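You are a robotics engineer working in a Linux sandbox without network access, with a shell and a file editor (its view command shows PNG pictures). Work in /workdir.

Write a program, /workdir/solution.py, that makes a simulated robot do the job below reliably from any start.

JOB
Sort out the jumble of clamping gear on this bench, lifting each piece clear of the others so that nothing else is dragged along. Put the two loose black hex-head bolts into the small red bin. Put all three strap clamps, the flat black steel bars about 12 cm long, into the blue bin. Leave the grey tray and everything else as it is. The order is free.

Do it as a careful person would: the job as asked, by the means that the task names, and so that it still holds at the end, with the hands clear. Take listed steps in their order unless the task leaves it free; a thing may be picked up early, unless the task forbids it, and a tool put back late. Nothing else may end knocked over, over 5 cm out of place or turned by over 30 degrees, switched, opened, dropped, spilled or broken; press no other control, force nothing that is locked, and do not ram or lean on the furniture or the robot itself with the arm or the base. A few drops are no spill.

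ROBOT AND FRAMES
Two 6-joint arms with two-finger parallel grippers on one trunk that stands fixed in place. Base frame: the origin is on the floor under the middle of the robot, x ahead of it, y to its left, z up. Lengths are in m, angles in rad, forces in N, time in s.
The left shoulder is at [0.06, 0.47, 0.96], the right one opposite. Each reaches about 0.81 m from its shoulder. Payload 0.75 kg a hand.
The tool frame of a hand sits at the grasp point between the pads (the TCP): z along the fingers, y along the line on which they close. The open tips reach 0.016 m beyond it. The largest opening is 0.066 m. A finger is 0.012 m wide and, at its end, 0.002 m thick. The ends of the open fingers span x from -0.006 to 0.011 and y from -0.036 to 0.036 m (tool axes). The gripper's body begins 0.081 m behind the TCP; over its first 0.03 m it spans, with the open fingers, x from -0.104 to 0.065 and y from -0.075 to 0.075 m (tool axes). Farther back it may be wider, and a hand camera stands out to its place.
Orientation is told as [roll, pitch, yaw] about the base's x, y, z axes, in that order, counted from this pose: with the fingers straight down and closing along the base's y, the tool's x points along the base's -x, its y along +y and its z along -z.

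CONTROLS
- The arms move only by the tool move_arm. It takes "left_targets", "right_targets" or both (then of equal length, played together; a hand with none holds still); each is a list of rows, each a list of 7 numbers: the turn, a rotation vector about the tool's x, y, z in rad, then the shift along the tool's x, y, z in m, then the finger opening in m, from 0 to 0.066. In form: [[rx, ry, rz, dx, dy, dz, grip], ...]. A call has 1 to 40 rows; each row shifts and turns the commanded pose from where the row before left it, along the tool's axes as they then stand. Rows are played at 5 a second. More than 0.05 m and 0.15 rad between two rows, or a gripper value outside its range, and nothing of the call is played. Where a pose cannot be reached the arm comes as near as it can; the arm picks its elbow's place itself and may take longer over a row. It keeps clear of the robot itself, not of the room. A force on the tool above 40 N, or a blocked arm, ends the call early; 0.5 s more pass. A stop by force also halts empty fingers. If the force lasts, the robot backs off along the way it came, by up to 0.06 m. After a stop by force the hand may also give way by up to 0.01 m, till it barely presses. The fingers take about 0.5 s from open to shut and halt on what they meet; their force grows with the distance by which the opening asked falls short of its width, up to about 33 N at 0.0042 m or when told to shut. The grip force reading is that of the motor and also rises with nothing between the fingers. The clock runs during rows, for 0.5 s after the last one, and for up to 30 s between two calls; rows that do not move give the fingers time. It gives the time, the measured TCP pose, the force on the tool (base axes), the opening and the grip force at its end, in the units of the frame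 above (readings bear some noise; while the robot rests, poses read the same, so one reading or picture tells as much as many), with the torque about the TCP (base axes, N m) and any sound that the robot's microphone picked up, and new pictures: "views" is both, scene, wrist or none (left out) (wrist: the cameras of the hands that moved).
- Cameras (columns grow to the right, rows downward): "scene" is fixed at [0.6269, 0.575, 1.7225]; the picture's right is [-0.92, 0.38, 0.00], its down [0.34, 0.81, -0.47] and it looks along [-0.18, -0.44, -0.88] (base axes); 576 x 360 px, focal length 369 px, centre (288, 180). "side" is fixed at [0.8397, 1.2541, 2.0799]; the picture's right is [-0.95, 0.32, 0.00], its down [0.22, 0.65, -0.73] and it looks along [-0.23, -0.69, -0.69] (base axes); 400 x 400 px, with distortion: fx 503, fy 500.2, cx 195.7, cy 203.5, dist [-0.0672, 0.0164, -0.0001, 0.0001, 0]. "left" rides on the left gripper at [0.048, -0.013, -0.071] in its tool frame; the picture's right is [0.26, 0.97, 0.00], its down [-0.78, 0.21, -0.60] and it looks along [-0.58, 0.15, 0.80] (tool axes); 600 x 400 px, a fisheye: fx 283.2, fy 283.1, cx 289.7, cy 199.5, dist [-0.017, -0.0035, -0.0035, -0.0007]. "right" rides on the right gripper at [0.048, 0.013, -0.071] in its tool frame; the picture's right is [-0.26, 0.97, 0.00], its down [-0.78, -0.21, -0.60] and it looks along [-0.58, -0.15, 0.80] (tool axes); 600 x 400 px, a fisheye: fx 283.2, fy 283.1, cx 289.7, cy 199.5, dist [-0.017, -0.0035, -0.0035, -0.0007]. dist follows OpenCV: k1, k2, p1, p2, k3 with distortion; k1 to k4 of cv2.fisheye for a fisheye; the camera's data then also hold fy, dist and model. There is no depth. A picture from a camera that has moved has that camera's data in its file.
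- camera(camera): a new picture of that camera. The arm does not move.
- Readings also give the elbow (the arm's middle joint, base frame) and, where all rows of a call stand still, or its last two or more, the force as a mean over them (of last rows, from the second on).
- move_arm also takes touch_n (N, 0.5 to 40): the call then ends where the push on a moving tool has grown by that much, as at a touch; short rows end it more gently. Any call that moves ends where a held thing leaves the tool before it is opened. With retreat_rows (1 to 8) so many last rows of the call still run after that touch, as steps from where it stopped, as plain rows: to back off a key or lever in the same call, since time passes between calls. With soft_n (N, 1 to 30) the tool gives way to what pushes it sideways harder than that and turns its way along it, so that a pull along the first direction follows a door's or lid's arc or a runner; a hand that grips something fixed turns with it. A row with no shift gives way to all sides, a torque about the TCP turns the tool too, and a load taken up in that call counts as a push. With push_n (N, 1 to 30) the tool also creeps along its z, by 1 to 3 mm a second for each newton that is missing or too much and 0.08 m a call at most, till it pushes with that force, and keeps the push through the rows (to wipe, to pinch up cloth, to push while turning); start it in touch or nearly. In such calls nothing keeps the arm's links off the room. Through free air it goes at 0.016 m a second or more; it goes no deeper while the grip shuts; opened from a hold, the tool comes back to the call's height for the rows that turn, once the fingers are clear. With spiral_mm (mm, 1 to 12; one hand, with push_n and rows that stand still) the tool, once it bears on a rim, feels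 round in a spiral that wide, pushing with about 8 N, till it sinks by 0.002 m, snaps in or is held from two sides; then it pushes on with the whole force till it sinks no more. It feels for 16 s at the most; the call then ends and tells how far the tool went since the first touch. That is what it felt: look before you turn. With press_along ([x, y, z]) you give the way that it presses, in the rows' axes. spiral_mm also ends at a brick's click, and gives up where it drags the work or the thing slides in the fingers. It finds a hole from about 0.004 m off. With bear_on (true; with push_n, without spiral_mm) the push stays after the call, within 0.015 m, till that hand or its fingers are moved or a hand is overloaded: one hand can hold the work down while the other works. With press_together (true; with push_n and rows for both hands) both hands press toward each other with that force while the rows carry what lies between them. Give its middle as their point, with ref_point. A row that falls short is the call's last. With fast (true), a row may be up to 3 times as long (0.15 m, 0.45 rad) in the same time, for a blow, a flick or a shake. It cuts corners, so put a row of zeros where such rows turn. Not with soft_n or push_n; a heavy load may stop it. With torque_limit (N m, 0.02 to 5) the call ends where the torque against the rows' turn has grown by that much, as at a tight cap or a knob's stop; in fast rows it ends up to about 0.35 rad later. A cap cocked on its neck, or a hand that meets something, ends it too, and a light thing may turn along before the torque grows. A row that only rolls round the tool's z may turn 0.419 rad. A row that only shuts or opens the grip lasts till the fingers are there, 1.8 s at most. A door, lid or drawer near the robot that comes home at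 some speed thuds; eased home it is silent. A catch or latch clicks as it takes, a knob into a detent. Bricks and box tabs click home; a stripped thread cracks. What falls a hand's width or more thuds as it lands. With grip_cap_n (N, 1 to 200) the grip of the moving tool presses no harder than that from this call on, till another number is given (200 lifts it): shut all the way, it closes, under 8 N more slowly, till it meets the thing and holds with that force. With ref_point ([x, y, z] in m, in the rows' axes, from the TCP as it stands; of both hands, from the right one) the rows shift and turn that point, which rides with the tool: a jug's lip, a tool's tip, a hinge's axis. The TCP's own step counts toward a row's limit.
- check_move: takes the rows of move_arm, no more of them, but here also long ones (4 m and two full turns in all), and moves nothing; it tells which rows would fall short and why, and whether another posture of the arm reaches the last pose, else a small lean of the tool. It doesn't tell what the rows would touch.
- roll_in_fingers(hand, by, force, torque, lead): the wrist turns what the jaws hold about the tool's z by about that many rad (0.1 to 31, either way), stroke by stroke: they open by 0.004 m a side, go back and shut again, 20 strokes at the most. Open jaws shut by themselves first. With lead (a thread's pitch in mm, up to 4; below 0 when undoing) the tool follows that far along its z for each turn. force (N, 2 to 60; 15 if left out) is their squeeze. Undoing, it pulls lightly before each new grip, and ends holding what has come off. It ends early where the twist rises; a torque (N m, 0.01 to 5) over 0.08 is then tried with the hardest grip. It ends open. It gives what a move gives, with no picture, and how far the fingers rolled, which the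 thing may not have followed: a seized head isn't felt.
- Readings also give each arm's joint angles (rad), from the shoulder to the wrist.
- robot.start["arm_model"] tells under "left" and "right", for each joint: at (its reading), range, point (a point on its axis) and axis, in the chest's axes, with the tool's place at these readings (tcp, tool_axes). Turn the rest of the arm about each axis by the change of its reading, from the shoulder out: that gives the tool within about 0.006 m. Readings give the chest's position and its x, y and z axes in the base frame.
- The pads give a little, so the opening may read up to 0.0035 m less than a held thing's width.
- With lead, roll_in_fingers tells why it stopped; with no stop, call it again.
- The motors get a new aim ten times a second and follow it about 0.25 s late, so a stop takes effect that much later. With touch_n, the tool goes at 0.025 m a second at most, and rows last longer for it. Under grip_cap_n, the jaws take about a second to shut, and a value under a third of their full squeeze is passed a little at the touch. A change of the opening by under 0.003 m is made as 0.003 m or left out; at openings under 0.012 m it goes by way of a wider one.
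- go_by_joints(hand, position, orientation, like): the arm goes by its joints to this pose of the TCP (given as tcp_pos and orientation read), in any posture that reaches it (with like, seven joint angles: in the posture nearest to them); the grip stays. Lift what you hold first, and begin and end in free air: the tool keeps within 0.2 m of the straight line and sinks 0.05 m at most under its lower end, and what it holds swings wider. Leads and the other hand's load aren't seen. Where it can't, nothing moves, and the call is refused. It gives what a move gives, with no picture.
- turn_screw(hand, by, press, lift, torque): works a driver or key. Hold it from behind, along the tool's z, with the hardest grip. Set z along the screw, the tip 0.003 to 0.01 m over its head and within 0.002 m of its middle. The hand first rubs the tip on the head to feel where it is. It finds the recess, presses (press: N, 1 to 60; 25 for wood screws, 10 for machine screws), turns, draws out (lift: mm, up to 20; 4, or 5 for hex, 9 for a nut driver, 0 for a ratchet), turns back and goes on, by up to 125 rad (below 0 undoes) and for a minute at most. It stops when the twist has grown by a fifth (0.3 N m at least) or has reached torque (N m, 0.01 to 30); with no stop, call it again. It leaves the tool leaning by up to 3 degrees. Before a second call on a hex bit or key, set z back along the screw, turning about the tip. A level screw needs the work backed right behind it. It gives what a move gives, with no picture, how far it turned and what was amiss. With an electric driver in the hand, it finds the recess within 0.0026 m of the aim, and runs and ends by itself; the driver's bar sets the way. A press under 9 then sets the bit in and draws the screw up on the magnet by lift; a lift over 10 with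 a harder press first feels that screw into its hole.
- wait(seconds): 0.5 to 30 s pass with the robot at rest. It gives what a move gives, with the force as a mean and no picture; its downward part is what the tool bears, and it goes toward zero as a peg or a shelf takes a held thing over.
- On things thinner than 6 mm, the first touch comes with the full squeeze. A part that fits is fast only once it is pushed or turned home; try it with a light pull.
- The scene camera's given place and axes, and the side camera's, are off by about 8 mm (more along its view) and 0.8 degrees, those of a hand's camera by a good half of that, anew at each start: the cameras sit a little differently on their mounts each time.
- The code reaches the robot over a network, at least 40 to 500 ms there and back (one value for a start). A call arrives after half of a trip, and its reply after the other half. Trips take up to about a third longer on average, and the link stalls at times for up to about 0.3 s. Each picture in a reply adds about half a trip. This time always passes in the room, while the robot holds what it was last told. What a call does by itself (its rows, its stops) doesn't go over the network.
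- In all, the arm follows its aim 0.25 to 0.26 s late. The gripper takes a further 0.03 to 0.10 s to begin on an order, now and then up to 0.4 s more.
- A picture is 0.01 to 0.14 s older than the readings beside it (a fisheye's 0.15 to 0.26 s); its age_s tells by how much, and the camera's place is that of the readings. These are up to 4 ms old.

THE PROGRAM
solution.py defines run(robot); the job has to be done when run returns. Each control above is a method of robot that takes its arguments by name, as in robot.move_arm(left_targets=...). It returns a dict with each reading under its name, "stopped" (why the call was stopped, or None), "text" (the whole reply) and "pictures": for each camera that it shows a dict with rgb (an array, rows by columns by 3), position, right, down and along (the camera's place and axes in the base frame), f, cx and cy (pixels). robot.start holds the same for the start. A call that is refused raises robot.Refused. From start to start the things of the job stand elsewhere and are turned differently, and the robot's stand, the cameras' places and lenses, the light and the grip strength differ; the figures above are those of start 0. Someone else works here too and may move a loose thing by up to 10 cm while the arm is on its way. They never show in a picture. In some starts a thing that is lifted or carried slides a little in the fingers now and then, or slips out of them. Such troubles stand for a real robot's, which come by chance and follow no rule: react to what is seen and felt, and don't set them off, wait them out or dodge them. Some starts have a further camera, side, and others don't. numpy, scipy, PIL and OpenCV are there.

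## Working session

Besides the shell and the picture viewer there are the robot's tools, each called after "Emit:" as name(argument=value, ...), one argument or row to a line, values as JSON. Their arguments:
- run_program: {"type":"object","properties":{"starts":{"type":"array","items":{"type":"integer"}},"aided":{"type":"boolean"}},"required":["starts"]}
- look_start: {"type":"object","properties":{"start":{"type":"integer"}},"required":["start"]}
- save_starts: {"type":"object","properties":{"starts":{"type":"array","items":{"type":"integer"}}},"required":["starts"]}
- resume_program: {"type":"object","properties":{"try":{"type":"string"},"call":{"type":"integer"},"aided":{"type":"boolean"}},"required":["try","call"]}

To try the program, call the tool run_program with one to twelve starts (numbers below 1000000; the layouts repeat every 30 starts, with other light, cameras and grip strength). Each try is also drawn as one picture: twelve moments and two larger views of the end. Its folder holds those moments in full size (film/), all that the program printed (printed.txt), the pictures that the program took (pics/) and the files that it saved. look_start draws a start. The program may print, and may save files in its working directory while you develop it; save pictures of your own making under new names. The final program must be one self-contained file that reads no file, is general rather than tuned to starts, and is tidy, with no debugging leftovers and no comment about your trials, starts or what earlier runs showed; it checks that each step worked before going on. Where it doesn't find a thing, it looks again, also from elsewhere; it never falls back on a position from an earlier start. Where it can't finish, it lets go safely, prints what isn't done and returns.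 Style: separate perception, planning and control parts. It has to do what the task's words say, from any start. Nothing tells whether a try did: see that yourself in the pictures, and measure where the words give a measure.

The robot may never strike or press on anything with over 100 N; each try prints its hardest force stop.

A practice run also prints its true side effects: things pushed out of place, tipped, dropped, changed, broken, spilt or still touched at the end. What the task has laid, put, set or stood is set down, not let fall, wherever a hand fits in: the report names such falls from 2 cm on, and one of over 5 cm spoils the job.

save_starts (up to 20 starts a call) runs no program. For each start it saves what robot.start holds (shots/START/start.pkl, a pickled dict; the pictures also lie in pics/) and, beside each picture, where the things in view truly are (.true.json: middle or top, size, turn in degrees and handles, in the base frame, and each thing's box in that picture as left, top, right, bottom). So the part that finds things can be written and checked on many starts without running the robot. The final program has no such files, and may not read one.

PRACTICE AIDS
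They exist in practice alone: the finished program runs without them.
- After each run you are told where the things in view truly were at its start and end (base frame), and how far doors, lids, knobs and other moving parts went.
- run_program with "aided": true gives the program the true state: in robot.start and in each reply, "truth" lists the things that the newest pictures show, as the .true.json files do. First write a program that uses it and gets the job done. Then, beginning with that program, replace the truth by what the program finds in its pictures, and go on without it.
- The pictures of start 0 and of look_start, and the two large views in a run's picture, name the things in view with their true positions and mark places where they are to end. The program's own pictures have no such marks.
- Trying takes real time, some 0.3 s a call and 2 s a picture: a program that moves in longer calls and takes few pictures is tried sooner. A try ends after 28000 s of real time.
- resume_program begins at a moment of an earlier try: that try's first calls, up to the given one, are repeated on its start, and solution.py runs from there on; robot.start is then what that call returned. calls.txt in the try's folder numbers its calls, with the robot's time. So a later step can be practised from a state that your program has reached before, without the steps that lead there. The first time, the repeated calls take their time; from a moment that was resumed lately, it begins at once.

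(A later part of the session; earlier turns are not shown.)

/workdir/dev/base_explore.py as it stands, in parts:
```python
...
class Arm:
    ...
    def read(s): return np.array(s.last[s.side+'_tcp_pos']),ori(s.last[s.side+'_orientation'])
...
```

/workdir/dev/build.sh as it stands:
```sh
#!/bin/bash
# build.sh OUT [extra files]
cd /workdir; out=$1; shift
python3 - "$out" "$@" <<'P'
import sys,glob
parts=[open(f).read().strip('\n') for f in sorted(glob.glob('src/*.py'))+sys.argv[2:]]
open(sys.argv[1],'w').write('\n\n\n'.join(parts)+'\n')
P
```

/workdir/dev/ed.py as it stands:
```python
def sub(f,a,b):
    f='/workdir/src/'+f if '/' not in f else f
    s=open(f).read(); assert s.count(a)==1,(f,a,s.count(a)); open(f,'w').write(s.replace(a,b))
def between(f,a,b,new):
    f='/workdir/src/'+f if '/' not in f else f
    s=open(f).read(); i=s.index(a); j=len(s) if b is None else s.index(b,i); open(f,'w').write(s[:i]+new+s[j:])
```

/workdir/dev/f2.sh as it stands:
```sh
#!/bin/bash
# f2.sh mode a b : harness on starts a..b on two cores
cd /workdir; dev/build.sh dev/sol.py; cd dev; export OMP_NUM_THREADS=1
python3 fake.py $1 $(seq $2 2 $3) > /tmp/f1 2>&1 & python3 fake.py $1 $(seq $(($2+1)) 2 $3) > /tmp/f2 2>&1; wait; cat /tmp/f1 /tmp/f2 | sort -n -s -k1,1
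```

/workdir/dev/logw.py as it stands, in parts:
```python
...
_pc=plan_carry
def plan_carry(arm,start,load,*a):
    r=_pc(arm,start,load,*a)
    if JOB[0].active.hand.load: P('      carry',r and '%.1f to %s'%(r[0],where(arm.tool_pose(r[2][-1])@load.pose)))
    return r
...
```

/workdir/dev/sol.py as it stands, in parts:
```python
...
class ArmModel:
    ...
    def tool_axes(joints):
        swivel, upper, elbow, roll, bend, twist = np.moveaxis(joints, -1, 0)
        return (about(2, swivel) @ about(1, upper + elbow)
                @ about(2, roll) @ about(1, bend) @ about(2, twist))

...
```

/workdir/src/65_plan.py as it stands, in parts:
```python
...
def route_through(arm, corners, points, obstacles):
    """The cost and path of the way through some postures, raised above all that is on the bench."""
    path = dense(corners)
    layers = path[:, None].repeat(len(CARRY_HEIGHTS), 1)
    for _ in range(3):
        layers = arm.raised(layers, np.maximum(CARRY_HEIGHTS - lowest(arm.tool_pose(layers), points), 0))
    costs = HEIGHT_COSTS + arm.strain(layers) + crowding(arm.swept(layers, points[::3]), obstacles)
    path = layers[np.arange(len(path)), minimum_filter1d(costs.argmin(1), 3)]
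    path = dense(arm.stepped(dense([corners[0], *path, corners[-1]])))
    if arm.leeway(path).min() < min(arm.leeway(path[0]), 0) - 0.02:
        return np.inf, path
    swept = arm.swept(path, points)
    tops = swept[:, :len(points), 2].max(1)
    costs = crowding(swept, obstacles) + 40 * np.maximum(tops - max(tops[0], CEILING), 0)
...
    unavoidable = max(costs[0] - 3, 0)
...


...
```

```bash
cd /workdir && PYTHONPATH=dev python3 - <<'E'
from ed import *
sub('65_plan.py','''    unavoidable = max(costs[0] - 3, 0)
    return costs.max() - unavoidable + 0.5 * costs.mean(), path
''','''    leans = np.arccos(-arm.tool_axes(path)[:, 2, 2].clip(-1, 1))
    costs += 6 * np.maximum(leans - max(leans[0], leans[-1], 0.8), 0) ** 2
    unavoidable = max(costs[0] - 3, 0)
    winding = (np.abs(np.diff(corners, axis=0)).sum(0) - np.abs(path[-1] - path[0])).sum()
    return costs.max() - unavoidable + 0.5 * costs.mean() + 0.1 * winding, path
''')
E
timeout 570 dev/f2.sh n 0 29
```

```text
0 beam 16,12 q3 0.48 bin -1 pc 4 lean 0.95 tilt 0.00 [0.4, 0.2, 3.5, 0.5, 1.5, 2.0]  16s
1 beam 7,15 q3 0.50 bin -1 pc 10 lean 0.53 tilt 0.13 [0.4, 0.0, 3.9, 0.0, 1.7, 3.7]  28s
2 beam 8,11 q3 0.74 bin 0 pc 0 lean 0.22 tilt 0.13 [0.4, 0.4, 3.6, 0.5, 1.6, 1.8]  29s
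3 beam 7,8 q3 0.47 bin 1 pc 7 lean 0.78 tilt 0.12 [0.2, 0.1, 3.9, 0.2, 1.5, 1.8]  40s
4 beam 16,13 q3 0.47 bin -1 pc 6 lean 0.85 tilt 0.13 [0.4, 0.1, 3.6, 0.5, 1.5, 2.0]  18s
5 beam -2,11 q3 0.68 bin -2 pc -8 lean 0.95 tilt 0.13 [0.2, 1.6, 3.6, 0.9, 1.5, 1.8]  98s
6 beam 7,10 q3 0.49 bin 1 pc 7 lean 0.55 tilt 0.13 [0.9, 0.2, 3.9, 0.4, 1.5, 2.0]  21s
7 beam 10,8 q3 0.59 bin 1 pc 5 lean 1.08 tilt 0.12 [0.4, 0.1, 3.9, 0.2, 1.5, 1.8]  28s
8 beam 7,11 q3 0.46 bin -2 pc 2 lean 0.44 tilt 0.07 [5.3, 1.4, 3.7, 1.2, 1.5, 2.0]  12s
9 beam 10,3 q3 0.47 bin 1 pc 5 lean 1.01 tilt 0.09 [0.2, 0.0, 3.7, 0.5, 1.6, 4.1]  22s
10 beam 11,10 q3 0.54 bin 0 pc 5 lean 0.47 tilt 0.12 [0.2, 0.2, 3.8, 0.6, 1.6, 1.8]  20s
11 beam 6,8 q3 0.54 bin 1 pc 6 lean 0.27 tilt 0.05 [0.2, 0.0, 3.5, 0.2, 1.5, 1.8]  19s
12 beam 12,8 q3 0.51 bin 0 pc 7 lean 0.83 tilt 0.07 [0.2, 0.1, 3.6, 0.4, 1.5, 1.8]  16s
13 beam 8,8 q3 0.48 bin 1 pc 4 lean 0.48 tilt 0.12 [0.4, 0.1, 3.9, 0.2, 1.5, 1.8]  31s
14 beam 8,6 q3 0.50 bin 0 pc 6 lean 0.41 tilt 0.05 [0.4, 0.2, 3.5, 0.2, 1.7, 3.7]  19s
15 beam -1,6 q3 0.50 bin 0 pc 3 lean 0.77 tilt 0.13 [0.4, 0.2, 3.9, 0.4, 1.7, 3.7]  41s
16 beam 14,6 q3 0.47 bin 0 pc 4 lean 0.83 tilt 0.26 [0.4, 0.1, 3.7, 0.3, 1.5, 2.0]  14s
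17 beam 3,8 q3 0.59 bin -3 pc -8 lean 0.26 tilt 0.26 [0.5, 0.5, 4.6, 1.4, 1.5, 1.8]  64s
18 beam 9,7 q3 0.39 bin 0 pc 7 lean 1.32 tilt 0.17 [5.3, 1.3, 3.7, 1.2, 1.5, 2.0]  13s
19 beam 6,11 q3 0.47 bin 0 pc 3 lean 0.22 tilt 0.13 [0.3, 0.2, 3.6, 0.5, 1.5, 2.0]  27s
20 beam 16,6 q3 0.47 bin 0 pc 3 lean 0.37 tilt 0.14 [0.4, 0.2, 3.7, 0.3, 1.5, 2.0]  12s
21 beam 13,11 q3 0.47 bin 1 pc 7 lean 0.26 tilt 0.12 [0.4, 0.2, 3.5, 0.3, 1.5, 2.0]  11s
22 beam 10,6 q3 0.50 bin 1 pc 5 lean 0.64 tilt 0.13 [0.2, 0.0, 3.9, 0.0, 1.7, 3.7]  35s
23 beam 14,10 q3 0.47 bin -2 pc 5 lean 1.02 tilt 0.26 [1.2, 0.3, 3.5, 0.9, 1.5, 1.8]  19s
24 beam 9,8 q3 0.52 bin 0 pc 6 lean 0.48 tilt 0.13 [0.2, 0.0, 3.7, 0.4, 1.5, 1.8]  24s
25 beam 10,10 q3 0.47 bin 1 pc 5 lean 0.38 tilt 0.10 [1.2, 0.2, 3.5, 1.0, 1.5, 1.8]  17s
26 beam 11,8 q3 0.60 bin 1 pc 3 lean 0.47 tilt 0.13 [0.4, 0.1, 3.5, 0.2, 1.5, 1.8]  15s
27 beam 10,12 q3 0.54 bin 0 pc 4 lean 0.31 tilt 0.04 [0.1, 0.1, 3.5, 0.2, 1.6, 1.8]  13s
28 beam 0,8 q3 0.47 bin 0 pc 0 lean 0.28 tilt 0.13 [0.4, 0.1, 3.9, 0.5, 1.6, 1.8]  36s
29 beam 4,10 q3 0.40 bin -2 pc 3 lean 0.89 tilt 0.13 [1.2, 0.9, 4.2, 1.0, 1.5, 1.8]  18s
```

```bash
cd /workdir && dev/build.sh solution.py dev/logw.py && python3 -c "import ast;ast.parse(open('solution.py').read())"
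```

```text
(no output)
```

Emit:
run_program(
  starts=[0,11,22,3],
  aided=true,
)

```text
start 0: the program ran to its end; ended at 75 s after 14 calls; force stops 0; side effects: strap is still touched; picture: runs/013_start0/film.png
truly, at the start (base frame, m): long hex bolt middle [0.425, -0.085, 0.791], turned -120.0 degrees; reject bin middle [0.435, -0.23, 0.806], turned -171.0 degrees; long hex bolt middle [0.488, -0.08, 0.791], turned -70.0 degrees; strap clamp middle [0.474, 0.097, 0.799], turned 180.0 degrees; parts bin middle [0.64, 0.284, 0.812], turned -160.0 degrees; strap clamp middle [0.425, 0.024, 0.799], turned -90.0 degrees; strap clamp middle [0.488, 0.024, 0.799], turned -90.0 degrees; report tray middle [0.455, -0.01, 0.793], turned -90.0 degrees; first bench front tapping arm elbow middle [0.559, -0.105, 1.24], turned to -0.0 degrees (shut -64.0, open 236.0); first bench front tapping arm gas spring rod middle [0.504, -0.016, 1.283], turned to -0.0 degrees (shut -80.0, open 80.0); first bench front tapping arm lower bar middle [0.343, 0.0, 1.335], turned to -0.0 degrees (shut 9.0, open -56.0); empty tap holder middle [0.445, 0.39, 0.813], turned 180.0 degrees; empty tap holder middle [0.04, 0.149, 1.273], turned -180.0 degrees; first bench front tapping arm gas spring middle [0.413, 0.029, 1.385], slid to -0.0 (shut -0.12, open 0.12); first bench front tapping arm housing middle [0.707, 0.145, 1.095], turned to 0.0 degrees (shut -110.0, open 110.0); first bench front tapping arm chuck middle [0.04, 0.149, 1.31], turned to -0.0 degrees (shut 0.0, open 360.0)
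truly, at the end (base frame, m): long hex bolt middle [0.425, -0.085, 0.791], turned -120.0 degrees; reject bin middle [0.435, -0.23, 0.806], turned -171.0 degrees; long hex bolt middle [0.488, -0.08, 0.791], turned -70.0 degrees; strap clamp middle [0.474, 0.097, 0.799], turned 180.0 degrees; parts bin middle [0.64, 0.284, 0.812], turned -160.0 degrees; strap clamp middle [0.425, 0.024, 0.799], turned -90.0 degrees; strap clamp middle [0.487, 0.022, 0.842], turned -89.0 degrees; report tray middle [0.455, -0.01, 0.793], turned -90.0 degrees; shop rag middle [0.667, -0.001, 0.787], its own corners [[0.715, 0.032, 0.777], [0.635, -0.011, 0.777], [0.57, -0.04, 0.777], [0.742, -0.05, 0.777]], 49% lying open; setting block middle [0.675, -0.34, 0.802], turned -132.0 degrees; first bench rear tapping arm housing middle [0.67, -0.57, 1.095], turned to 0.0 degrees (shut -110.0, open 110.0); first bench front tapping arm housing middle [0.707, 0.145, 1.095], turned to 0.0 degrees (shut -110.0, open 110.0); adjustable wrench middle [0.787, -0.177, 0.784], turned -140.0 degrees; empty tap holder middle [0.445, 0.39, 0.813], turned 180.0 degrees; first bench rear tapping arm power switch middle [0.768, -0.449, 1.19], turned to 0.0 degrees (shut 0.0, open 90.0); first bench front tapping arm elbow middle [0.559, -0.105, 1.24], turned to -0.0 degrees (shut -64.0, open 236.0)
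truly, parts that move: first bench front tapping arm elbow turns from -64 (shut) to 236 (open) degrees: -0 at the start, -0 to -0 on the way, -0 at the end; first bench front tapping arm gas spring rod turns from -80 (shut) to 80 (open) degrees: -0 at the start, -0 to -0 on the way, -0 at the end; first bench front tapping arm lower bar turns from 9 (shut) to -56 (open) degrees: -0 at the start, -0 to -0 on the way, -0 at the end; first bench front tapping arm gas spring slides from -120 (shut) to 120 (open) mm: -0 at the start, -0 to -0 on the way, -0 at the end; first bench front tapping arm housing turns from -110 (shut) to 110 (open) degrees: 0 at the start, 0 to 0 on the way, 0 at the end; first bench front tapping arm chuck turns from 0 (shut) to 360 (open) degrees: -0 at the start, -0 to -0 on the way, -0 at the end; first bench rear tapping arm housing turns from -110 (shut) to 110 (open) degrees: 0 at the start, 0 to 0 on the way, 0 at the end; first bench left drawer slides from 0 (shut) to 380 (open) mm: 0 at the start, 0 to 0 on the way, 0 at the end
follow)
                           ~~~~~~~~~~~~~^^^^^^^^^^^^^^^^^^^
  File "solution.py", line 1724, in approach
    plan = plan_carry(arm, hand.joints, hand.load, hand.width, target, self.scene.obstacles(), to_follow, detours=40)
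TypeError: plan_carry() got an unexpected keyword argument 'detours'

start 11: the program ran to its end; ended at 69 s after 13 calls; force stops 0; side effects: strap is still touched; picture: runs/013_start11/film.png
truly, at the start (base frame, m): long hex bolt middle [0.375, -0.085, 0.791], turned -120.0 degrees; reject bin middle [0.391, -0.307, 0.806], turned 173.0 degrees; long hex bolt middle [0.438, -0.08, 0.791], turned -70.0 degrees; strap clamp middle [0.424, 0.097, 0.799], turned 180.0 degrees; parts bin middle [0.55, 0.361, 0.812], turned 165.0 degrees; strap clamp middle [0.375, 0.024, 0.799], turned -90.0 degrees; strap clamp middle [0.438, 0.024, 0.799], turned -90.0 degrees; first bench front tapping arm lower bar middle [0.293, 0.0, 1.335], turned to -0.0 degrees (shut 9.0, open -56.0); first bench front tapping arm gas spring rod middle [0.454, -0.016, 1.283], turned to -0.0 degrees (shut -80.0, open 80.0); first bench front tapping arm elbow middle [0.509, -0.105, 1.24], turned to -0.0 degrees (shut -64.0, open 236.0); first bench front tapping arm gas spring middle [0.363, 0.029, 1.385], slid to -0.0 (shut -0.12, open 0.12); report tray middle [0.405, -0.01, 0.793], turned -90.0 degrees; first bench front tapping arm upper bar middle [0.297, -0.001, 1.431], turned to -0.0 degrees (shut -61.0, open 14.0); first bench front tapping arm housing middle [0.657, 0.145, 1.095], turned to 0.0 degrees (shut -110.0, open 110.0); empty tap holder middle [-0.01, 0.149, 1.273], turned 180.0 degrees; empty tap holder middle [0.395, 0.39, 0.813], turned 180.0 degrees
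truly, at the end (base frame, m): long hex bolt middle [0.375, -0.085, 0.791], turned -120.0 degrees; reject bin middle [0.391, -0.307, 0.806], turned 173.0 degrees; long hex bolt middle [0.438, -0.08, 0.791], turned -70.0 degrees; strap clamp middle [0.424, 0.097, 0.799], turned 180.0 degrees; parts bin middle [0.55, 0.361, 0.812], turned 165.0 degrees; strap clamp middle [0.375, 0.024, 0.799], turned -90.0 degrees; strap clamp middle [0.438, 0.019, 0.847], turned -89.0 degrees; report tray middle [0.405, -0.01, 0.793], turned -90.0 degrees; shop rag middle [0.617, -0.001, 0.787], its own corners [[0.665, 0.032, 0.777], [0.585, -0.011, 0.777], [0.52, -0.04, 0.777], [0.692, -0.05, 0.777]], 49% lying open; setting block middle [0.625, -0.34, 0.802], turned -132.0 degrees; first bench rear tapping arm housing middle [0.62, -0.57, 1.095], turned to 0.0 degrees (shut -110.0, open 110.0); shop rag middle [0.617, -0.209, 0.789], its own corners [[0.656, -0.14, 0.787], [0.57, -0.193, 0.777], [0.645, -0.281, 0.777], [0.561, -0.198, 0.777]], 40% lying open; first bench left drawer middle [0.45, 0.216, 0.602], slid to 0.0 (shut 0.0, open 0.38); first bench right drawer middle [0.45, -0.216, 0.602], slid to 0.0 (shut 0.0, open 0.38); first bench front tapping arm housing middle [0.657, 0.145, 1.095], turned to 0.0 degrees (shut -110.0, open 110.0); first bench rear tapping arm power switch middle [0.717, -0.45, 1.19], turned to 0.0 degrees (shut 0.0, open 90.0)
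truly, parts that move: first bench front tapping arm lower bar turns from 9 (shut) to -56 (open) degrees: -0 at the start, -0 to -0 on the way, -0 at the end; first bench front tapping arm gas spring rod turns from -80 (shut) to 80 (open) degrees: -0 at the start, -0 to -0 on the way, -0 at the end; first bench front tapping arm elbow turns from -64 (shut) to 236 (open) degrees: -0 at the start, -0 to -0 on the way, -0 at the end; first bench front tapping arm gas spring slides from -120 (shut) to 120 (open) mm: -0 at the start, -0 to -0 on the way, -0 at the end; first bench front tapping arm upper bar turns from -61 (shut) to 14 (open) degrees: -0 at the start, -0 to -0 on the way, -0 at the end; first bench front tapping arm housing turns from -110 (shut) to 110 (open) degrees: 0 at the start, 0 to 0 on the way, 0 at the end; first bench rear tapping arm housing turns from -110 (shut) to 110 (open) degrees: 0 at the start, 0 to 0 on the way, 0 at the end; first bench rear tapping arm power switch turns from 0 (shut) to 90 (open) degrees: 0 at the start, 0 to 0 on the way, 0 at the end
follow)
                           ~~~~~~~~~~~~~^^^^^^^^^^^^^^^^^^^
  File "solution.py", line 1724, in approach
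    plan = plan_carry(arm, hand.joints, hand.load, hand.width, target, self.scene.obstacles(), to_follow, detours=40)
TypeError: plan_carry() got an unexpected keyword argument 'detours'

start 22: the program ran to its end; ended at 71 s after 14 calls; force stops 0; side effects: strap is still touched; picture: runs/013_start22/film.png
truly, at the start (base frame, m): long hex bolt middle [0.375, -0.035, 0.791], turned -120.0 degrees; reject bin middle [0.369, -0.274, 0.806], turned -133.0 degrees; long hex bolt middle [0.438, -0.03, 0.791], turned -70.0 degrees; strap clamp middle [0.424, 0.147, 0.799], turned 180.0 degrees; parts bin middle [0.601, 0.325, 0.812], turned -32.0 degrees; strap clamp middle [0.375, 0.074, 0.799], turned -90.0 degrees; strap clamp middle [0.438, 0.074, 0.799], turned -90.0 degrees; first bench front tapping arm housing middle [0.657, 0.195, 1.095], turned to 0.0 degrees (shut -110.0, open 110.0); first bench front tapping arm elbow middle [0.509, -0.055, 1.24], turned to -0.0 degrees (shut -64.0, open 236.0); first bench front tapping arm lower bar middle [0.293, 0.05, 1.335], turned to -0.0 degrees (shut 9.0, open -56.0); empty tap holder middle [0.395, 0.44, 0.813], turned 180.0 degrees; first bench front tapping arm gas spring rod middle [0.454, 0.034, 1.283], turned to -0.0 degrees (shut -80.0, open 80.0); first bench front tapping arm gas spring middle [0.363, 0.079, 1.385], slid to -0.0 (shut -0.12, open 0.12); first bench front tapping arm power switch middle [0.733, 0.33, 1.19], turned to 0.0 degrees (shut 0.0, open 90.0); first bench front tapping arm upper bar middle [0.297, 0.049, 1.431], turned to -0.0 degrees (shut -61.0, open 14.0); report tray middle [0.405, 0.04, 0.793], turned -90.0 degrees
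truly, at the end (base frame, m): long hex bolt middle [0.375, -0.035, 0.791], turned -120.0 degrees; reject bin middle [0.369, -0.274, 0.806], turned -133.0 degrees; long hex bolt middle [0.438, -0.03, 0.791], turned -70.0 degrees; strap clamp middle [0.424, 0.147, 0.799], turned 180.0 degrees; parts bin middle [0.601, 0.325, 0.812], turned -32.0 degrees; strap clamp middle [0.375, 0.074, 0.799], turned -90.0 degrees; strap clamp middle [0.439, 0.074, 0.847], turned -90.0 degrees; report tray middle [0.405, 0.04, 0.793], turned -90.0 degrees; shop rag middle [0.617, 0.049, 0.787], its own corners [[0.665, 0.082, 0.777], [0.585, 0.039, 0.777], [0.52, 0.01, 0.777], [0.692, 0.0, 0.777]], 49% lying open; setting block middle [0.625, -0.29, 0.802], turned -132.0 degrees; first bench rear tapping arm housing middle [0.62, -0.52, 1.095], turned to 0.0 degrees (shut -110.0, open 110.0); shop rag middle [0.617, -0.159, 0.789], its own corners [[0.656, -0.09, 0.787], [0.57, -0.142, 0.777], [0.645, -0.23, 0.777], [0.561, -0.147, 0.777]], 40% lying open; first bench left drawer middle [0.45, 0.266, 0.602], slid to 0.0 (shut 0.0, open 0.38); first bench front tapping arm housing middle [0.657, 0.195, 1.095], turned to 0.0 degrees (shut -110.0, open 110.0); first bench right drawer middle [0.45, -0.166, 0.602], slid to 0.0 (shut 0.0, open 0.38); adjustable wrench middle [0.737, -0.127, 0.784], turned -140.0 degrees
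truly, parts that move: first bench front tapping arm housing turns from -110 (shut) to 110 (open) degrees: 0 at the start, 0 to 0 on the way, 0 at the end; first bench front tapping arm elbow turns from -64 (shut) to 236 (open) degrees: -0 at the start, -0 to -0 on the way, -0 at the end; first bench front tapping arm lower bar turns from 9 (shut) to -56 (open) degrees: -0 at the start, -0 to -0 on the way, -0 at the end; first bench front tapping arm gas spring rod turns from -80 (shut) to 80 (open) degrees: -0 at the start, -0 to -0 on the way, -0 at the end; first bench front tapping arm gas spring slides from -120 (shut) to 120 (open) mm: -0 at the start, -0 to -0 on the way, -0 at the end; first bench front tapping arm power switch turns from 0 (shut) to 90 (open) degrees: 0 at the start, 0 to 0 on the way, 0 at the end; first bench front tapping arm upper bar turns from -61 (shut) to 14 (open) degrees: -0 at the start, -0 to -0 on the way, -0 at the end; first bench rear tapping arm housing turns from -110 (shut) to 110 (open) degrees: 0 at the start, 0 to 0 on the way, 0 at the end
follow)
                           ~~~~~~~~~~~~~^^^^^^^^^^^^^^^^^^^
  File "solution.py", line 1724, in approach
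    plan = plan_carry(arm, hand.joints, hand.load, hand.width, target, self.scene.obstacles(), to_follow, detours=40)
TypeError: plan_carry() got an unexpected keyword argument 'detours'

start 3: the program ran to its end; ended at 80 s after 14 calls; force stops 0; side effects: strap is still touched; picture: runs/013_start3/film.png
truly, at the start (base frame, m): long hex bolt middle [0.375, -0.085, 0.791], turned -120.0 degrees; reject bin middle [0.382, -0.399, 0.806], turned 134.0 degrees; long hex bolt middle [0.438, -0.08, 0.791], turned -70.0 degrees; strap clamp middle [0.424, 0.097, 0.799], turned 180.0 degrees; parts bin middle [0.609, 0.264, 0.812], turned -34.0 degrees; strap clamp middle [0.375, 0.024, 0.799], turned -90.0 degrees; strap clamp middle [0.438, 0.024, 0.799], turned -90.0 degrees; first bench front tapping arm elbow middle [0.509, -0.105, 1.24], turned to -0.0 degrees (shut -64.0, open 236.0); report tray middle [0.405, -0.01, 0.793], turned -90.0 degrees; first bench front tapping arm gas spring rod middle [0.454, -0.016, 1.283], turned to -0.0 degrees (shut -80.0, open 80.0); empty tap holder middle [0.395, 0.39, 0.813], turned 180.0 degrees; first bench front tapping arm housing middle [0.657, 0.145, 1.095], turned to 0.0 degrees (shut -110.0, open 110.0); first bench front tapping arm lower bar middle [0.293, 0.0, 1.335], turned to -0.0 degrees (shut 9.0, open -56.0); first bench front tapping arm gas spring middle [0.363, 0.029, 1.385], slid to -0.0 (shut -0.12, open 0.12); shop rag middle [0.617, -0.209, 0.789], its own corners [[0.656, -0.14, 0.787], [0.57, -0.193, 0.777], [0.645, -0.281, 0.777], [0.561, -0.198, 0.777]], 40% lying open; shop rag middle [0.617, -0.001, 0.787], its own corners [[0.665, 0.032, 0.777], [0.585, -0.011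, 0.777], [0.52, -0.04, 0.777], [0.692, -0.05, 0.777]], 49% lying open
truly, at the end (base frame, m): long hex bolt middle [0.375, -0.085, 0.791], turned -120.0 degrees; reject bin middle [0.382, -0.399, 0.806], turned 134.0 degrees; long hex bolt middle [0.438, -0.08, 0.791], turned -70.0 degrees; strap clamp middle [0.424, 0.097, 0.799], turned 180.0 degrees; parts bin middle [0.609, 0.264, 0.812], turned -34.0 degrees; strap clamp middle [0.375, 0.024, 0.799], turned -90.0 degrees; strap clamp middle [0.437, 0.021, 0.847], turned -89.0 degrees; report tray middle [0.405, -0.01, 0.793], turned -90.0 degrees; shop rag middle [0.617, -0.001, 0.787], its own corners [[0.665, 0.032, 0.777], [0.585, -0.011, 0.777], [0.52, -0.04, 0.777], [0.692, -0.05, 0.777]], 49% lying open; setting block middle [0.625, -0.34, 0.802], turned -132.0 degrees; first bench rear tapping arm housing middle [0.62, -0.57, 1.095], turned to 0.0 degrees (shut -110.0, open 110.0); shop rag middle [0.617, -0.209, 0.789], its own corners [[0.656, -0.14, 0.787], [0.57, -0.193, 0.777], [0.645, -0.281, 0.777], [0.561, -0.198, 0.777]], 40% lying open; first bench front tapping arm housing middle [0.657, 0.145, 1.095], turned to 0.0 degrees (shut -110.0, open 110.0); first bench rear tapping arm power switch middle [0.717, -0.45, 1.19], turned to 0.0 degrees (shut 0.0, open 90.0); adjustable wrench middle [0.737, -0.177, 0.784], turned -140.0 degrees; empty tap holder middle [0.395, 0.39, 0.813], turned 180.0 degrees
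truly, parts that move: first bench front tapping arm elbow turns from -64 (shut) to 236 (open) degrees: -0 at the start, -0 to -0 on the way, -0 at the end; first bench front tapping arm gas spring rod turns from -80 (shut) to 80 (open) degrees: -0 at the start, -0 to -0 on the way, -0 at the end; first bench front tapping arm housing turns from -110 (shut) to 110 (open) degrees: 0 at the start, 0 to 0 on the way, 0 at the end; first bench front tapping arm lower bar turns from 9 (shut) to -56 (open) degrees: -0 at the start, -0 to -0 on the way, -0 at the end; first bench front tapping arm gas spring slides from -120 (shut) to 120 (open) mm: -0 at the start, -0 to -0 on the way, -0 at the end; first bench rear tapping arm housing turns from -110 (shut) to 110 (open) degrees: 0 at the start, 0 to 0 on the way, 0 at the end; first bench rear tapping arm power switch turns from 0 (shut) to 90 (open) degrees: 0 at the start, 0 to 0 on the way, 0 at the end; first bench left drawer slides from 0 (shut) to 380 (open) mm: 0 at the start, 0 to 0 on the way, 0 at the end
follow)
                           ~~~~~~~~~~~~~^^^^^^^^^^^^^^^^^^^
  File "solution.py", line 1724, in approach
    plan = plan_carry(arm, hand.joints, hand.load, hand.width, target, self.scene.obstacles(), to_follow, detours=40)
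TypeError: plan_carry() got an unexpected keyword argument 'detours'
```

```bash
cd /workdir && PYTHONPATH=dev python3 - <<'E'
from ed import *
sub('/workdir/dev/logw.py','''def plan_carry(arm,start,load,*a):
    r=_pc(arm,start,load,*a)''','''def plan_carry(arm,start,load,*a,**k):
    r=_pc(arm,start,load,*a,**k)''')
E
dev/build.sh solution.py dev/logw.py
```

```text
(no output)
```

Emit:
run_program(
  starts=[0,11,22,3],
  aided=true,
)

```text
start 0: the program ran to its end; ended at 318 s after 136 calls; force stops 0; side effects: none; picture: runs/014_start0/film.png
truly, at the start (base frame, m): long hex bolt middle [0.425, -0.085, 0.791], turned -120.0 degrees; reject bin middle [0.435, -0.23, 0.806], turned -171.0 degrees; long hex bolt middle [0.488, -0.08, 0.791], turned -70.0 degrees; strap clamp middle [0.474, 0.097, 0.799], turned 180.0 degrees; parts bin middle [0.64, 0.284, 0.812], turned -160.0 degrees; strap clamp middle [0.425, 0.024, 0.799], turned -90.0 degrees; strap clamp middle [0.488, 0.024, 0.799], turned -90.0 degrees; report tray middle [0.455, -0.01, 0.793], turned -90.0 degrees; first bench front tapping arm elbow middle [0.559, -0.105, 1.24], turned to -0.0 degrees (shut -64.0, open 236.0); first bench front tapping arm gas spring rod middle [0.504, -0.016, 1.283], turned to -0.0 degrees (shut -80.0, open 80.0); first bench front tapping arm lower bar middle [0.343, 0.0, 1.335], turned to -0.0 degrees (shut 9.0, open -56.0); empty tap holder middle [0.445, 0.39, 0.813], turned 180.0 degrees; empty tap holder middle [0.04, 0.149, 1.273], turned -180.0 degrees; first bench front tapping arm gas spring middle [0.413, 0.029, 1.385], slid to -0.0 (shut -0.12, open 0.12); first bench front tapping arm housing middle [0.707, 0.145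, 1.095], turned to 0.0 degrees (shut -110.0, open 110.0); first bench front tapping arm chuck middle [0.04, 0.149, 1.31], turned to -0.0 degrees (shut 0.0, open 360.0)
truly, at the end (base frame, m): long hex bolt middle [0.451, -0.25, 0.792], turned 10.0 degrees; reject bin middle [0.436, -0.23, 0.806], turned -170.0 degrees; long hex bolt middle [0.444, -0.202, 0.792], turned 23.0 degrees; strap clamp middle [0.662, 0.326, 0.799], turned 120.0 degrees; parts bin middle [0.637, 0.284, 0.812], turned -159.0 degrees; strap clamp middle [0.626, 0.313, 0.799], turned -50.0 degrees; strap clamp middle [0.616, 0.236, 0.799], turned -70.0 degrees; empty tap holder middle [0.445, 0.39, 0.813], turned 180.0 degrees; setting block middle [0.675, -0.34, 0.802], turned -132.0 degrees; first bench rear tapping arm housing middle [0.67, -0.57, 1.095], turned to 0.0 degrees (shut -110.0, open 110.0); first bench front tapping arm housing middle [0.707, 0.145, 1.095], turned to 0.0 degrees (shut -110.0, open 110.0); first bench rear tapping arm power switch middle [0.768, -0.449, 1.19], turned to 0.0 degrees (shut 0.0, open 90.0); adjustable wrench middle [0.787, -0.177, 0.784], turned -140.0 degrees; first bench front tapping arm power switch middle [0.783, 0.28, 1.19], turned to 0.0 degrees (shut 0.0, open 90.0); report tray middle [0.456, -0.01, 0.793], turned -90.0 degrees; first bench front tapping arm elbow middle [0.559, -0.105, 1.24], turned to -0.0 degrees (shut -64.0, open 236.0)
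truly, parts that move: first bench front tapping arm elbow turns from -64 (shut) to 236 (open) degrees: -0 at the start, -0 to -0 on the way, -0 at the end; first bench front tapping arm gas spring rod turns from -80 (shut) to 80 (open) degrees: -0 at the start, -0 to -0 on the way, -0 at the end; first bench front tapping arm lower bar turns from 9 (shut) to -56 (open) degrees: -0 at the start, -0 to -0 on the way, -0 at the end; first bench front tapping arm gas spring slides from -120 (shut) to 120 (open) mm: -0 at the start, -0 to -0 on the way, -0 at the end; first bench front tapping arm housing turns from -110 (shut) to 110 (open) degrees: 0 at the start, 0 to 0 on the way, 0 at the end; first bench front tapping arm chuck turns from 0 (shut) to 360 (open) degrees: -0 at the start, -0 to -0 on the way, -0 at the end; first bench rear tapping arm housing turns from -110 (shut) to 110 (open) degrees: 0 at the start, 0 to 0 on the way, 0 at the end; first bench left drawer slides from 0 (shut) to 380 (open) mm: 0 at the start, 0 to 0 on the way, 0 at the end

start 11: the program ran to its end; ended at 326 s after 135 calls; force stops 0; side effects: none; picture: runs/014_start11/film.png
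truly, at the start (base frame, m): long hex bolt middle [0.375, -0.085, 0.791], turned -120.0 degrees; reject bin middle [0.391, -0.307, 0.806], turned 173.0 degrees; long hex bolt middle [0.438, -0.08, 0.791], turned -70.0 degrees; strap clamp middle [0.424, 0.097, 0.799], turned 180.0 degrees; parts bin middle [0.55, 0.361, 0.812], turned 165.0 degrees; strap clamp middle [0.375, 0.024, 0.799], turned -90.0 degrees; strap clamp middle [0.438, 0.024, 0.799], turned -90.0 degrees; first bench front tapping arm lower bar middle [0.293, 0.0, 1.335], turned to -0.0 degrees (shut 9.0, open -56.0); first bench front tapping arm gas spring rod middle [0.454, -0.016, 1.283], turned to -0.0 degrees (shut -80.0, open 80.0); first bench front tapping arm elbow middle [0.509, -0.105, 1.24], turned to -0.0 degrees (shut -64.0, open 236.0); first bench front tapping arm gas spring middle [0.363, 0.029, 1.385], slid to -0.0 (shut -0.12, open 0.12); report tray middle [0.405, -0.01, 0.793], turned -90.0 degrees; first bench front tapping arm upper bar middle [0.297, -0.001, 1.431], turned to -0.0 degrees (shut -61.0, open 14.0); first bench front tapping arm housing middle [0.657, 0.145, 1.095], turned to 0.0 degrees (shut -110.0, open 110.0); empty tap holder middle [-0.01, 0.149, 1.273], turned 180.0 degrees; empty tap holder middle [0.395, 0.39, 0.813], turned 180.0 degrees
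truly, at the end (base frame, m): long hex bolt middle [0.4, -0.329, 0.792], turned -25.0 degrees; reject bin middle [0.39, -0.305, 0.806], turned 172.0 degrees; long hex bolt middle [0.408, -0.282, 0.792], turned -6.0 degrees; strap clamp middle [0.598, 0.382, 0.799], turned -86.0 degrees; parts bin middle [0.551, 0.359, 0.812], turned 165.0 degrees; strap clamp middle [0.556, 0.391, 0.799], turned -88.0 degrees; strap clamp middle [0.543, 0.295, 0.799], turned -176.0 degrees; empty tap holder middle [0.395, 0.39, 0.813], turned 180.0 degrees; setting block middle [0.625, -0.34, 0.802], turned -132.0 degrees; first bench rear tapping arm housing middle [0.62, -0.57, 1.095], turned to 0.0 degrees (shut -110.0, open 110.0); shop rag middle [0.617, -0.209, 0.789], its own corners [[0.656, -0.14, 0.787], [0.57, -0.193, 0.777], [0.645, -0.281, 0.777], [0.561, -0.198, 0.777]], 40% lying open; first bench front tapping arm housing middle [0.657, 0.145, 1.095], turned to 0.0 degrees (shut -110.0, open 110.0); first bench rear tapping arm power switch middle [0.717, -0.45, 1.19], turned to 0.0 degrees (shut 0.0, open 90.0); adjustable wrench middle [0.737, -0.177, 0.784], turned -140.0 degrees; first bench right drawer middle [0.45, -0.216, 0.602], slid to 0.0 (shut 0.0, open 0.38); first bench front tapping arm power switch middle [0.733, 0.28, 1.19], turned to 0.0 degrees (shut 0.0, open 90.0)
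truly, parts that move: first bench front tapping arm lower bar turns from 9 (shut) to -56 (open) degrees: -0 at the start, -0 to -0 on the way, -0 at the end; first bench front tapping arm gas spring rod turns from -80 (shut) to 80 (open) degrees: -0 at the start, -0 to -0 on the way, -0 at the end; first bench front tapping arm elbow turns from -64 (shut) to 236 (open) degrees: -0 at the start, -0 to -0 on the way, -0 at the end; first bench front tapping arm gas spring slides from -120 (shut) to 120 (open) mm: -0 at the start, -0 to -0 on the way, -0 at the end; first bench front tapping arm upper bar turns from -61 (shut) to 14 (open) degrees: -0 at the start, -0 to -0 on the way, -0 at the end; first bench front tapping arm housing turns from -110 (shut) to 110 (open) degrees: 0 at the start, 0 to 0 on the way, 0 at the end; first bench rear tapping arm housing turns from -110 (shut) to 110 (open) degrees: 0 at the start, 0 to 0 on the way, 0 at the end; first bench rear tapping arm power switch turns from 0 (shut) to 90 (open) degrees: 0 at the start, 0 to 0 on the way, 0 at the end

start 22: the program ran to its end; ended at 367 s after 147 calls; force stops 0; side effects: none; picture: runs/014_start22/film.png
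truly, at the start (base frame, m): long hex bolt middle [0.375, -0.035, 0.791], turned -120.0 degrees; reject bin middle [0.369, -0.274, 0.806], turned -133.0 degrees; long hex bolt middle [0.438, -0.03, 0.791], turned -70.0 degrees; strap clamp middle [0.424, 0.147, 0.799], turned 180.0 degrees; parts bin middle [0.601, 0.325, 0.812], turned -32.0 degrees; strap clamp middle [0.375, 0.074, 0.799], turned -90.0 degrees; strap clamp middle [0.438, 0.074, 0.799], turned -90.0 degrees; first bench front tapping arm housing middle [0.657, 0.195, 1.095], turned to 0.0 degrees (shut -110.0, open 110.0); first bench front tapping arm elbow middle [0.509, -0.055, 1.24], turned to -0.0 degrees (shut -64.0, open 236.0); first bench front tapping arm lower bar middle [0.293, 0.05, 1.335], turned to -0.0 degrees (shut 9.0, open -56.0); empty tap holder middle [0.395, 0.44, 0.813], turned 180.0 degrees; first bench front tapping arm gas spring rod middle [0.454, 0.034, 1.283], turned to -0.0 degrees (shut -80.0, open 80.0); first bench front tapping arm gas spring middle [0.363, 0.079, 1.385], slid to -0.0 (shut -0.12, open 0.12); first bench front tapping arm power switch middle [0.733, 0.33, 1.19], turned to 0.0 degrees (shut 0.0, open 90.0); first bench front tapping arm upper bar middle [0.297, 0.049, 1.431], turned to -0.0 degrees (shut -61.0, open 14.0); report tray middle [0.405, 0.04, 0.793], turned -90.0 degrees
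truly, at the end (base frame, m): long hex bolt middle [0.407, -0.266, 0.792], turned -134.0 degrees; reject bin middle [0.382, -0.259, 0.806], turned -135.0 degrees; long hex bolt middle [0.363, -0.244, 0.792], turned -133.0 degrees; strap clamp middle [0.62, 0.337, 0.799], turned -42.0 degrees; parts bin middle [0.601, 0.325, 0.812], turned -32.0 degrees; strap clamp middle [0.599, 0.3, 0.799], turned -52.0 degrees; strap clamp middle [0.576, 0.261, 0.799], turned -52.0 degrees; empty tap holder middle [0.395, 0.44, 0.813], turned 180.0 degrees; setting block middle [0.625, -0.29, 0.802], turned -132.0 degrees; first bench rear tapping arm housing middle [0.62, -0.52, 1.095], turned to 0.0 degrees (shut -110.0, open 110.0); shop rag middle [0.617, -0.159, 0.789], its own corners [[0.656, -0.09, 0.787], [0.57, -0.142, 0.777], [0.645, -0.23, 0.777], [0.561, -0.147, 0.777]], 40% lying open; first bench front tapping arm housing middle [0.657, 0.195, 1.095], turned to 0.0 degrees (shut -110.0, open 110.0); first bench front tapping arm power switch middle [0.733, 0.33, 1.19], turned to 0.0 degrees (shut 0.0, open 90.0); first bench rear tapping arm power switch middle [0.718, -0.399, 1.19], turned to 0.0 degrees (shut 0.0, open 90.0); first bench left drawer middle [0.45, 0.266, 0.602], slid to 0.0 (shut 0.0, open 0.38); first bench right drawer middle [0.45, -0.166, 0.602], slid to 0.0 (shut 0.0, open 0.38)
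truly, parts that move: first bench front tapping arm housing turns from -110 (shut) to 110 (open) degrees: 0 at the start, 0 to 0 on the way, 0 at the end; first bench front tapping arm elbow turns from -64 (shut) to 236 (open) degrees: -0 at the start, -0 to -0 on the way, -0 at the end; first bench front tapping arm lower bar turns from 9 (shut) to -56 (open) degrees: -0 at the start, -0 to -0 on the way, -0 at the end; first bench front tapping arm gas spring rod turns from -80 (shut) to 80 (open) degrees: -0 at the start, -0 to -0 on the way, -0 at the end; first bench front tapping arm gas spring slides from -120 (shut) to 120 (open) mm: -0 at the start, -0 to -0 on the way, -0 at the end; first bench front tapping arm power switch turns from 0 (shut) to 90 (open) degrees: 0 at the start, 0 to 0 on the way, 0 at the end; first bench front tapping arm upper bar turns from -61 (shut) to 14 (open) degrees: -0 at the start, -0 to -0 on the way, -0 at the end; first bench rear tapping arm housing turns from -110 (shut) to 110 (open) degrees: 0 at the start, 0 to 0 on the way, 0 at the end
Setback: stopped in row 9 (left hand): the held thing left the tool; the commanded pose is now the measured one

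start 3: the program ran to its end; ended at 336 s after 132 calls; force stops 0; side effects: none; picture: runs/014_start3/film.png
truly, at the start (base frame, m): long hex bolt middle [0.375, -0.085, 0.791], turned -120.0 degrees; reject bin middle [0.382, -0.399, 0.806], turned 134.0 degrees; long hex bolt middle [0.438, -0.08, 0.791], turned -70.0 degrees; strap clamp middle [0.424, 0.097, 0.799], turned 180.0 degrees; parts bin middle [0.609, 0.264, 0.812], turned -34.0 degrees; strap clamp middle [0.375, 0.024, 0.799], turned -90.0 degrees; strap clamp middle [0.438, 0.024, 0.799], turned -90.0 degrees; first bench front tapping arm elbow middle [0.509, -0.105, 1.24], turned to -0.0 degrees (shut -64.0, open 236.0); report tray middle [0.405, -0.01, 0.793], turned -90.0 degrees; first bench front tapping arm gas spring rod middle [0.454, -0.016, 1.283], turned to -0.0 degrees (shut -80.0, open 80.0); empty tap holder middle [0.395, 0.39, 0.813], turned 180.0 degrees; first bench front tapping arm housing middle [0.657, 0.145, 1.095], turned to 0.0 degrees (shut -110.0, open 110.0); first bench front tapping arm lower bar middle [0.293, 0.0, 1.335], turned to -0.0 degrees (shut 9.0, open -56.0); first bench front tapping arm gas spring middle [0.363, 0.029, 1.385], slid to -0.0 (shut -0.12, open 0.12); shop rag middle [0.617, -0.209, 0.789], its own corners [[0.656, -0.14, 0.787], [0.57, -0.193, 0.777], [0.645, -0.281, 0.777], [0.561, -0.198, 0.777]], 40% lying open; shop rag middle [0.617, -0.001, 0.787], its own corners [[0.665, 0.032, 0.777], [0.585, -0.011, 0.777], [0.52, -0.04, 0.777], [0.692, -0.05, 0.777]], 49% lying open
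truly, at the end (base frame, m): long hex bolt middle [0.41, -0.389, 0.792], turned -47.0 degrees; reject bin middle [0.382, -0.399, 0.806], turned 134.0 degrees; long hex bolt middle [0.374, -0.424, 0.792], turned -64.0 degrees; strap clamp middle [0.581, 0.209, 0.799], turned -44.0 degrees; parts bin middle [0.609, 0.264, 0.812], turned -34.0 degrees; strap clamp middle [0.629, 0.274, 0.799], turned -54.0 degrees; strap clamp middle [0.605, 0.241, 0.799], turned -54.0 degrees; empty tap holder middle [0.395, 0.39, 0.813], turned 180.0 degrees; setting block middle [0.625, -0.34, 0.802], turned -132.0 degrees; first bench rear tapping arm housing middle [0.62, -0.57, 1.095], turned to 0.0 degrees (shut -110.0, open 110.0); shop rag middle [0.617, -0.209, 0.789], its own corners [[0.656, -0.14, 0.787], [0.57, -0.193, 0.777], [0.645, -0.281, 0.777], [0.561, -0.198, 0.777]], 40% lying open; first bench rear tapping arm power switch middle [0.717, -0.45, 1.19], turned to 0.0 degrees (shut 0.0, open 90.0); first bench front tapping arm housing middle [0.657, 0.145, 1.095], turned to 0.0 degrees (shut -110.0, open 110.0); adjustable wrench middle [0.737, -0.177, 0.784], turned -140.0 degrees; first bench front tapping arm power switch middle [0.733, 0.28, 1.19], turned to 0.0 degrees (shut 0.0, open 90.0); report tray middle [0.407, -0.009, 0.793], turned -90.0 degrees
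truly, parts that move: first bench front tapping arm elbow turns from -64 (shut) to 236 (open) degrees: -0 at the start, -0 to -0 on the way, -0 at the end; first bench front tapping arm gas spring rod turns from -80 (shut) to 80 (open) degrees: -0 at the start, -0 to -0 on the way, -0 at the end; first bench front tapping arm housing turns from -110 (shut) to 110 (open) degrees: 0 at the start, 0 to 0 on the way, 0 at the end; first bench front tapping arm lower bar turns from 9 (shut) to -56 (open) degrees: -0 at the start, -0 to -0 on the way, -0 at the end; first bench front tapping arm gas spring slides from -120 (shut) to 120 (open) mm: -0 at the start, -0 to -0 on the way, -0 at the end; first bench rear tapping arm housing turns from -110 (shut) to 110 (open) degrees: 0 at the start, 0 to 0 on the way, 0 at the end; first bench rear tapping arm power switch turns from 0 (shut) to 90 (open) degrees: 0 at the start, 0 to 0 on the way, 0 at the end; first bench left drawer slides from 0 (shut) to 380 (open) mm: 0 at the start, 0 to 0 on the way, 0 at the end
```

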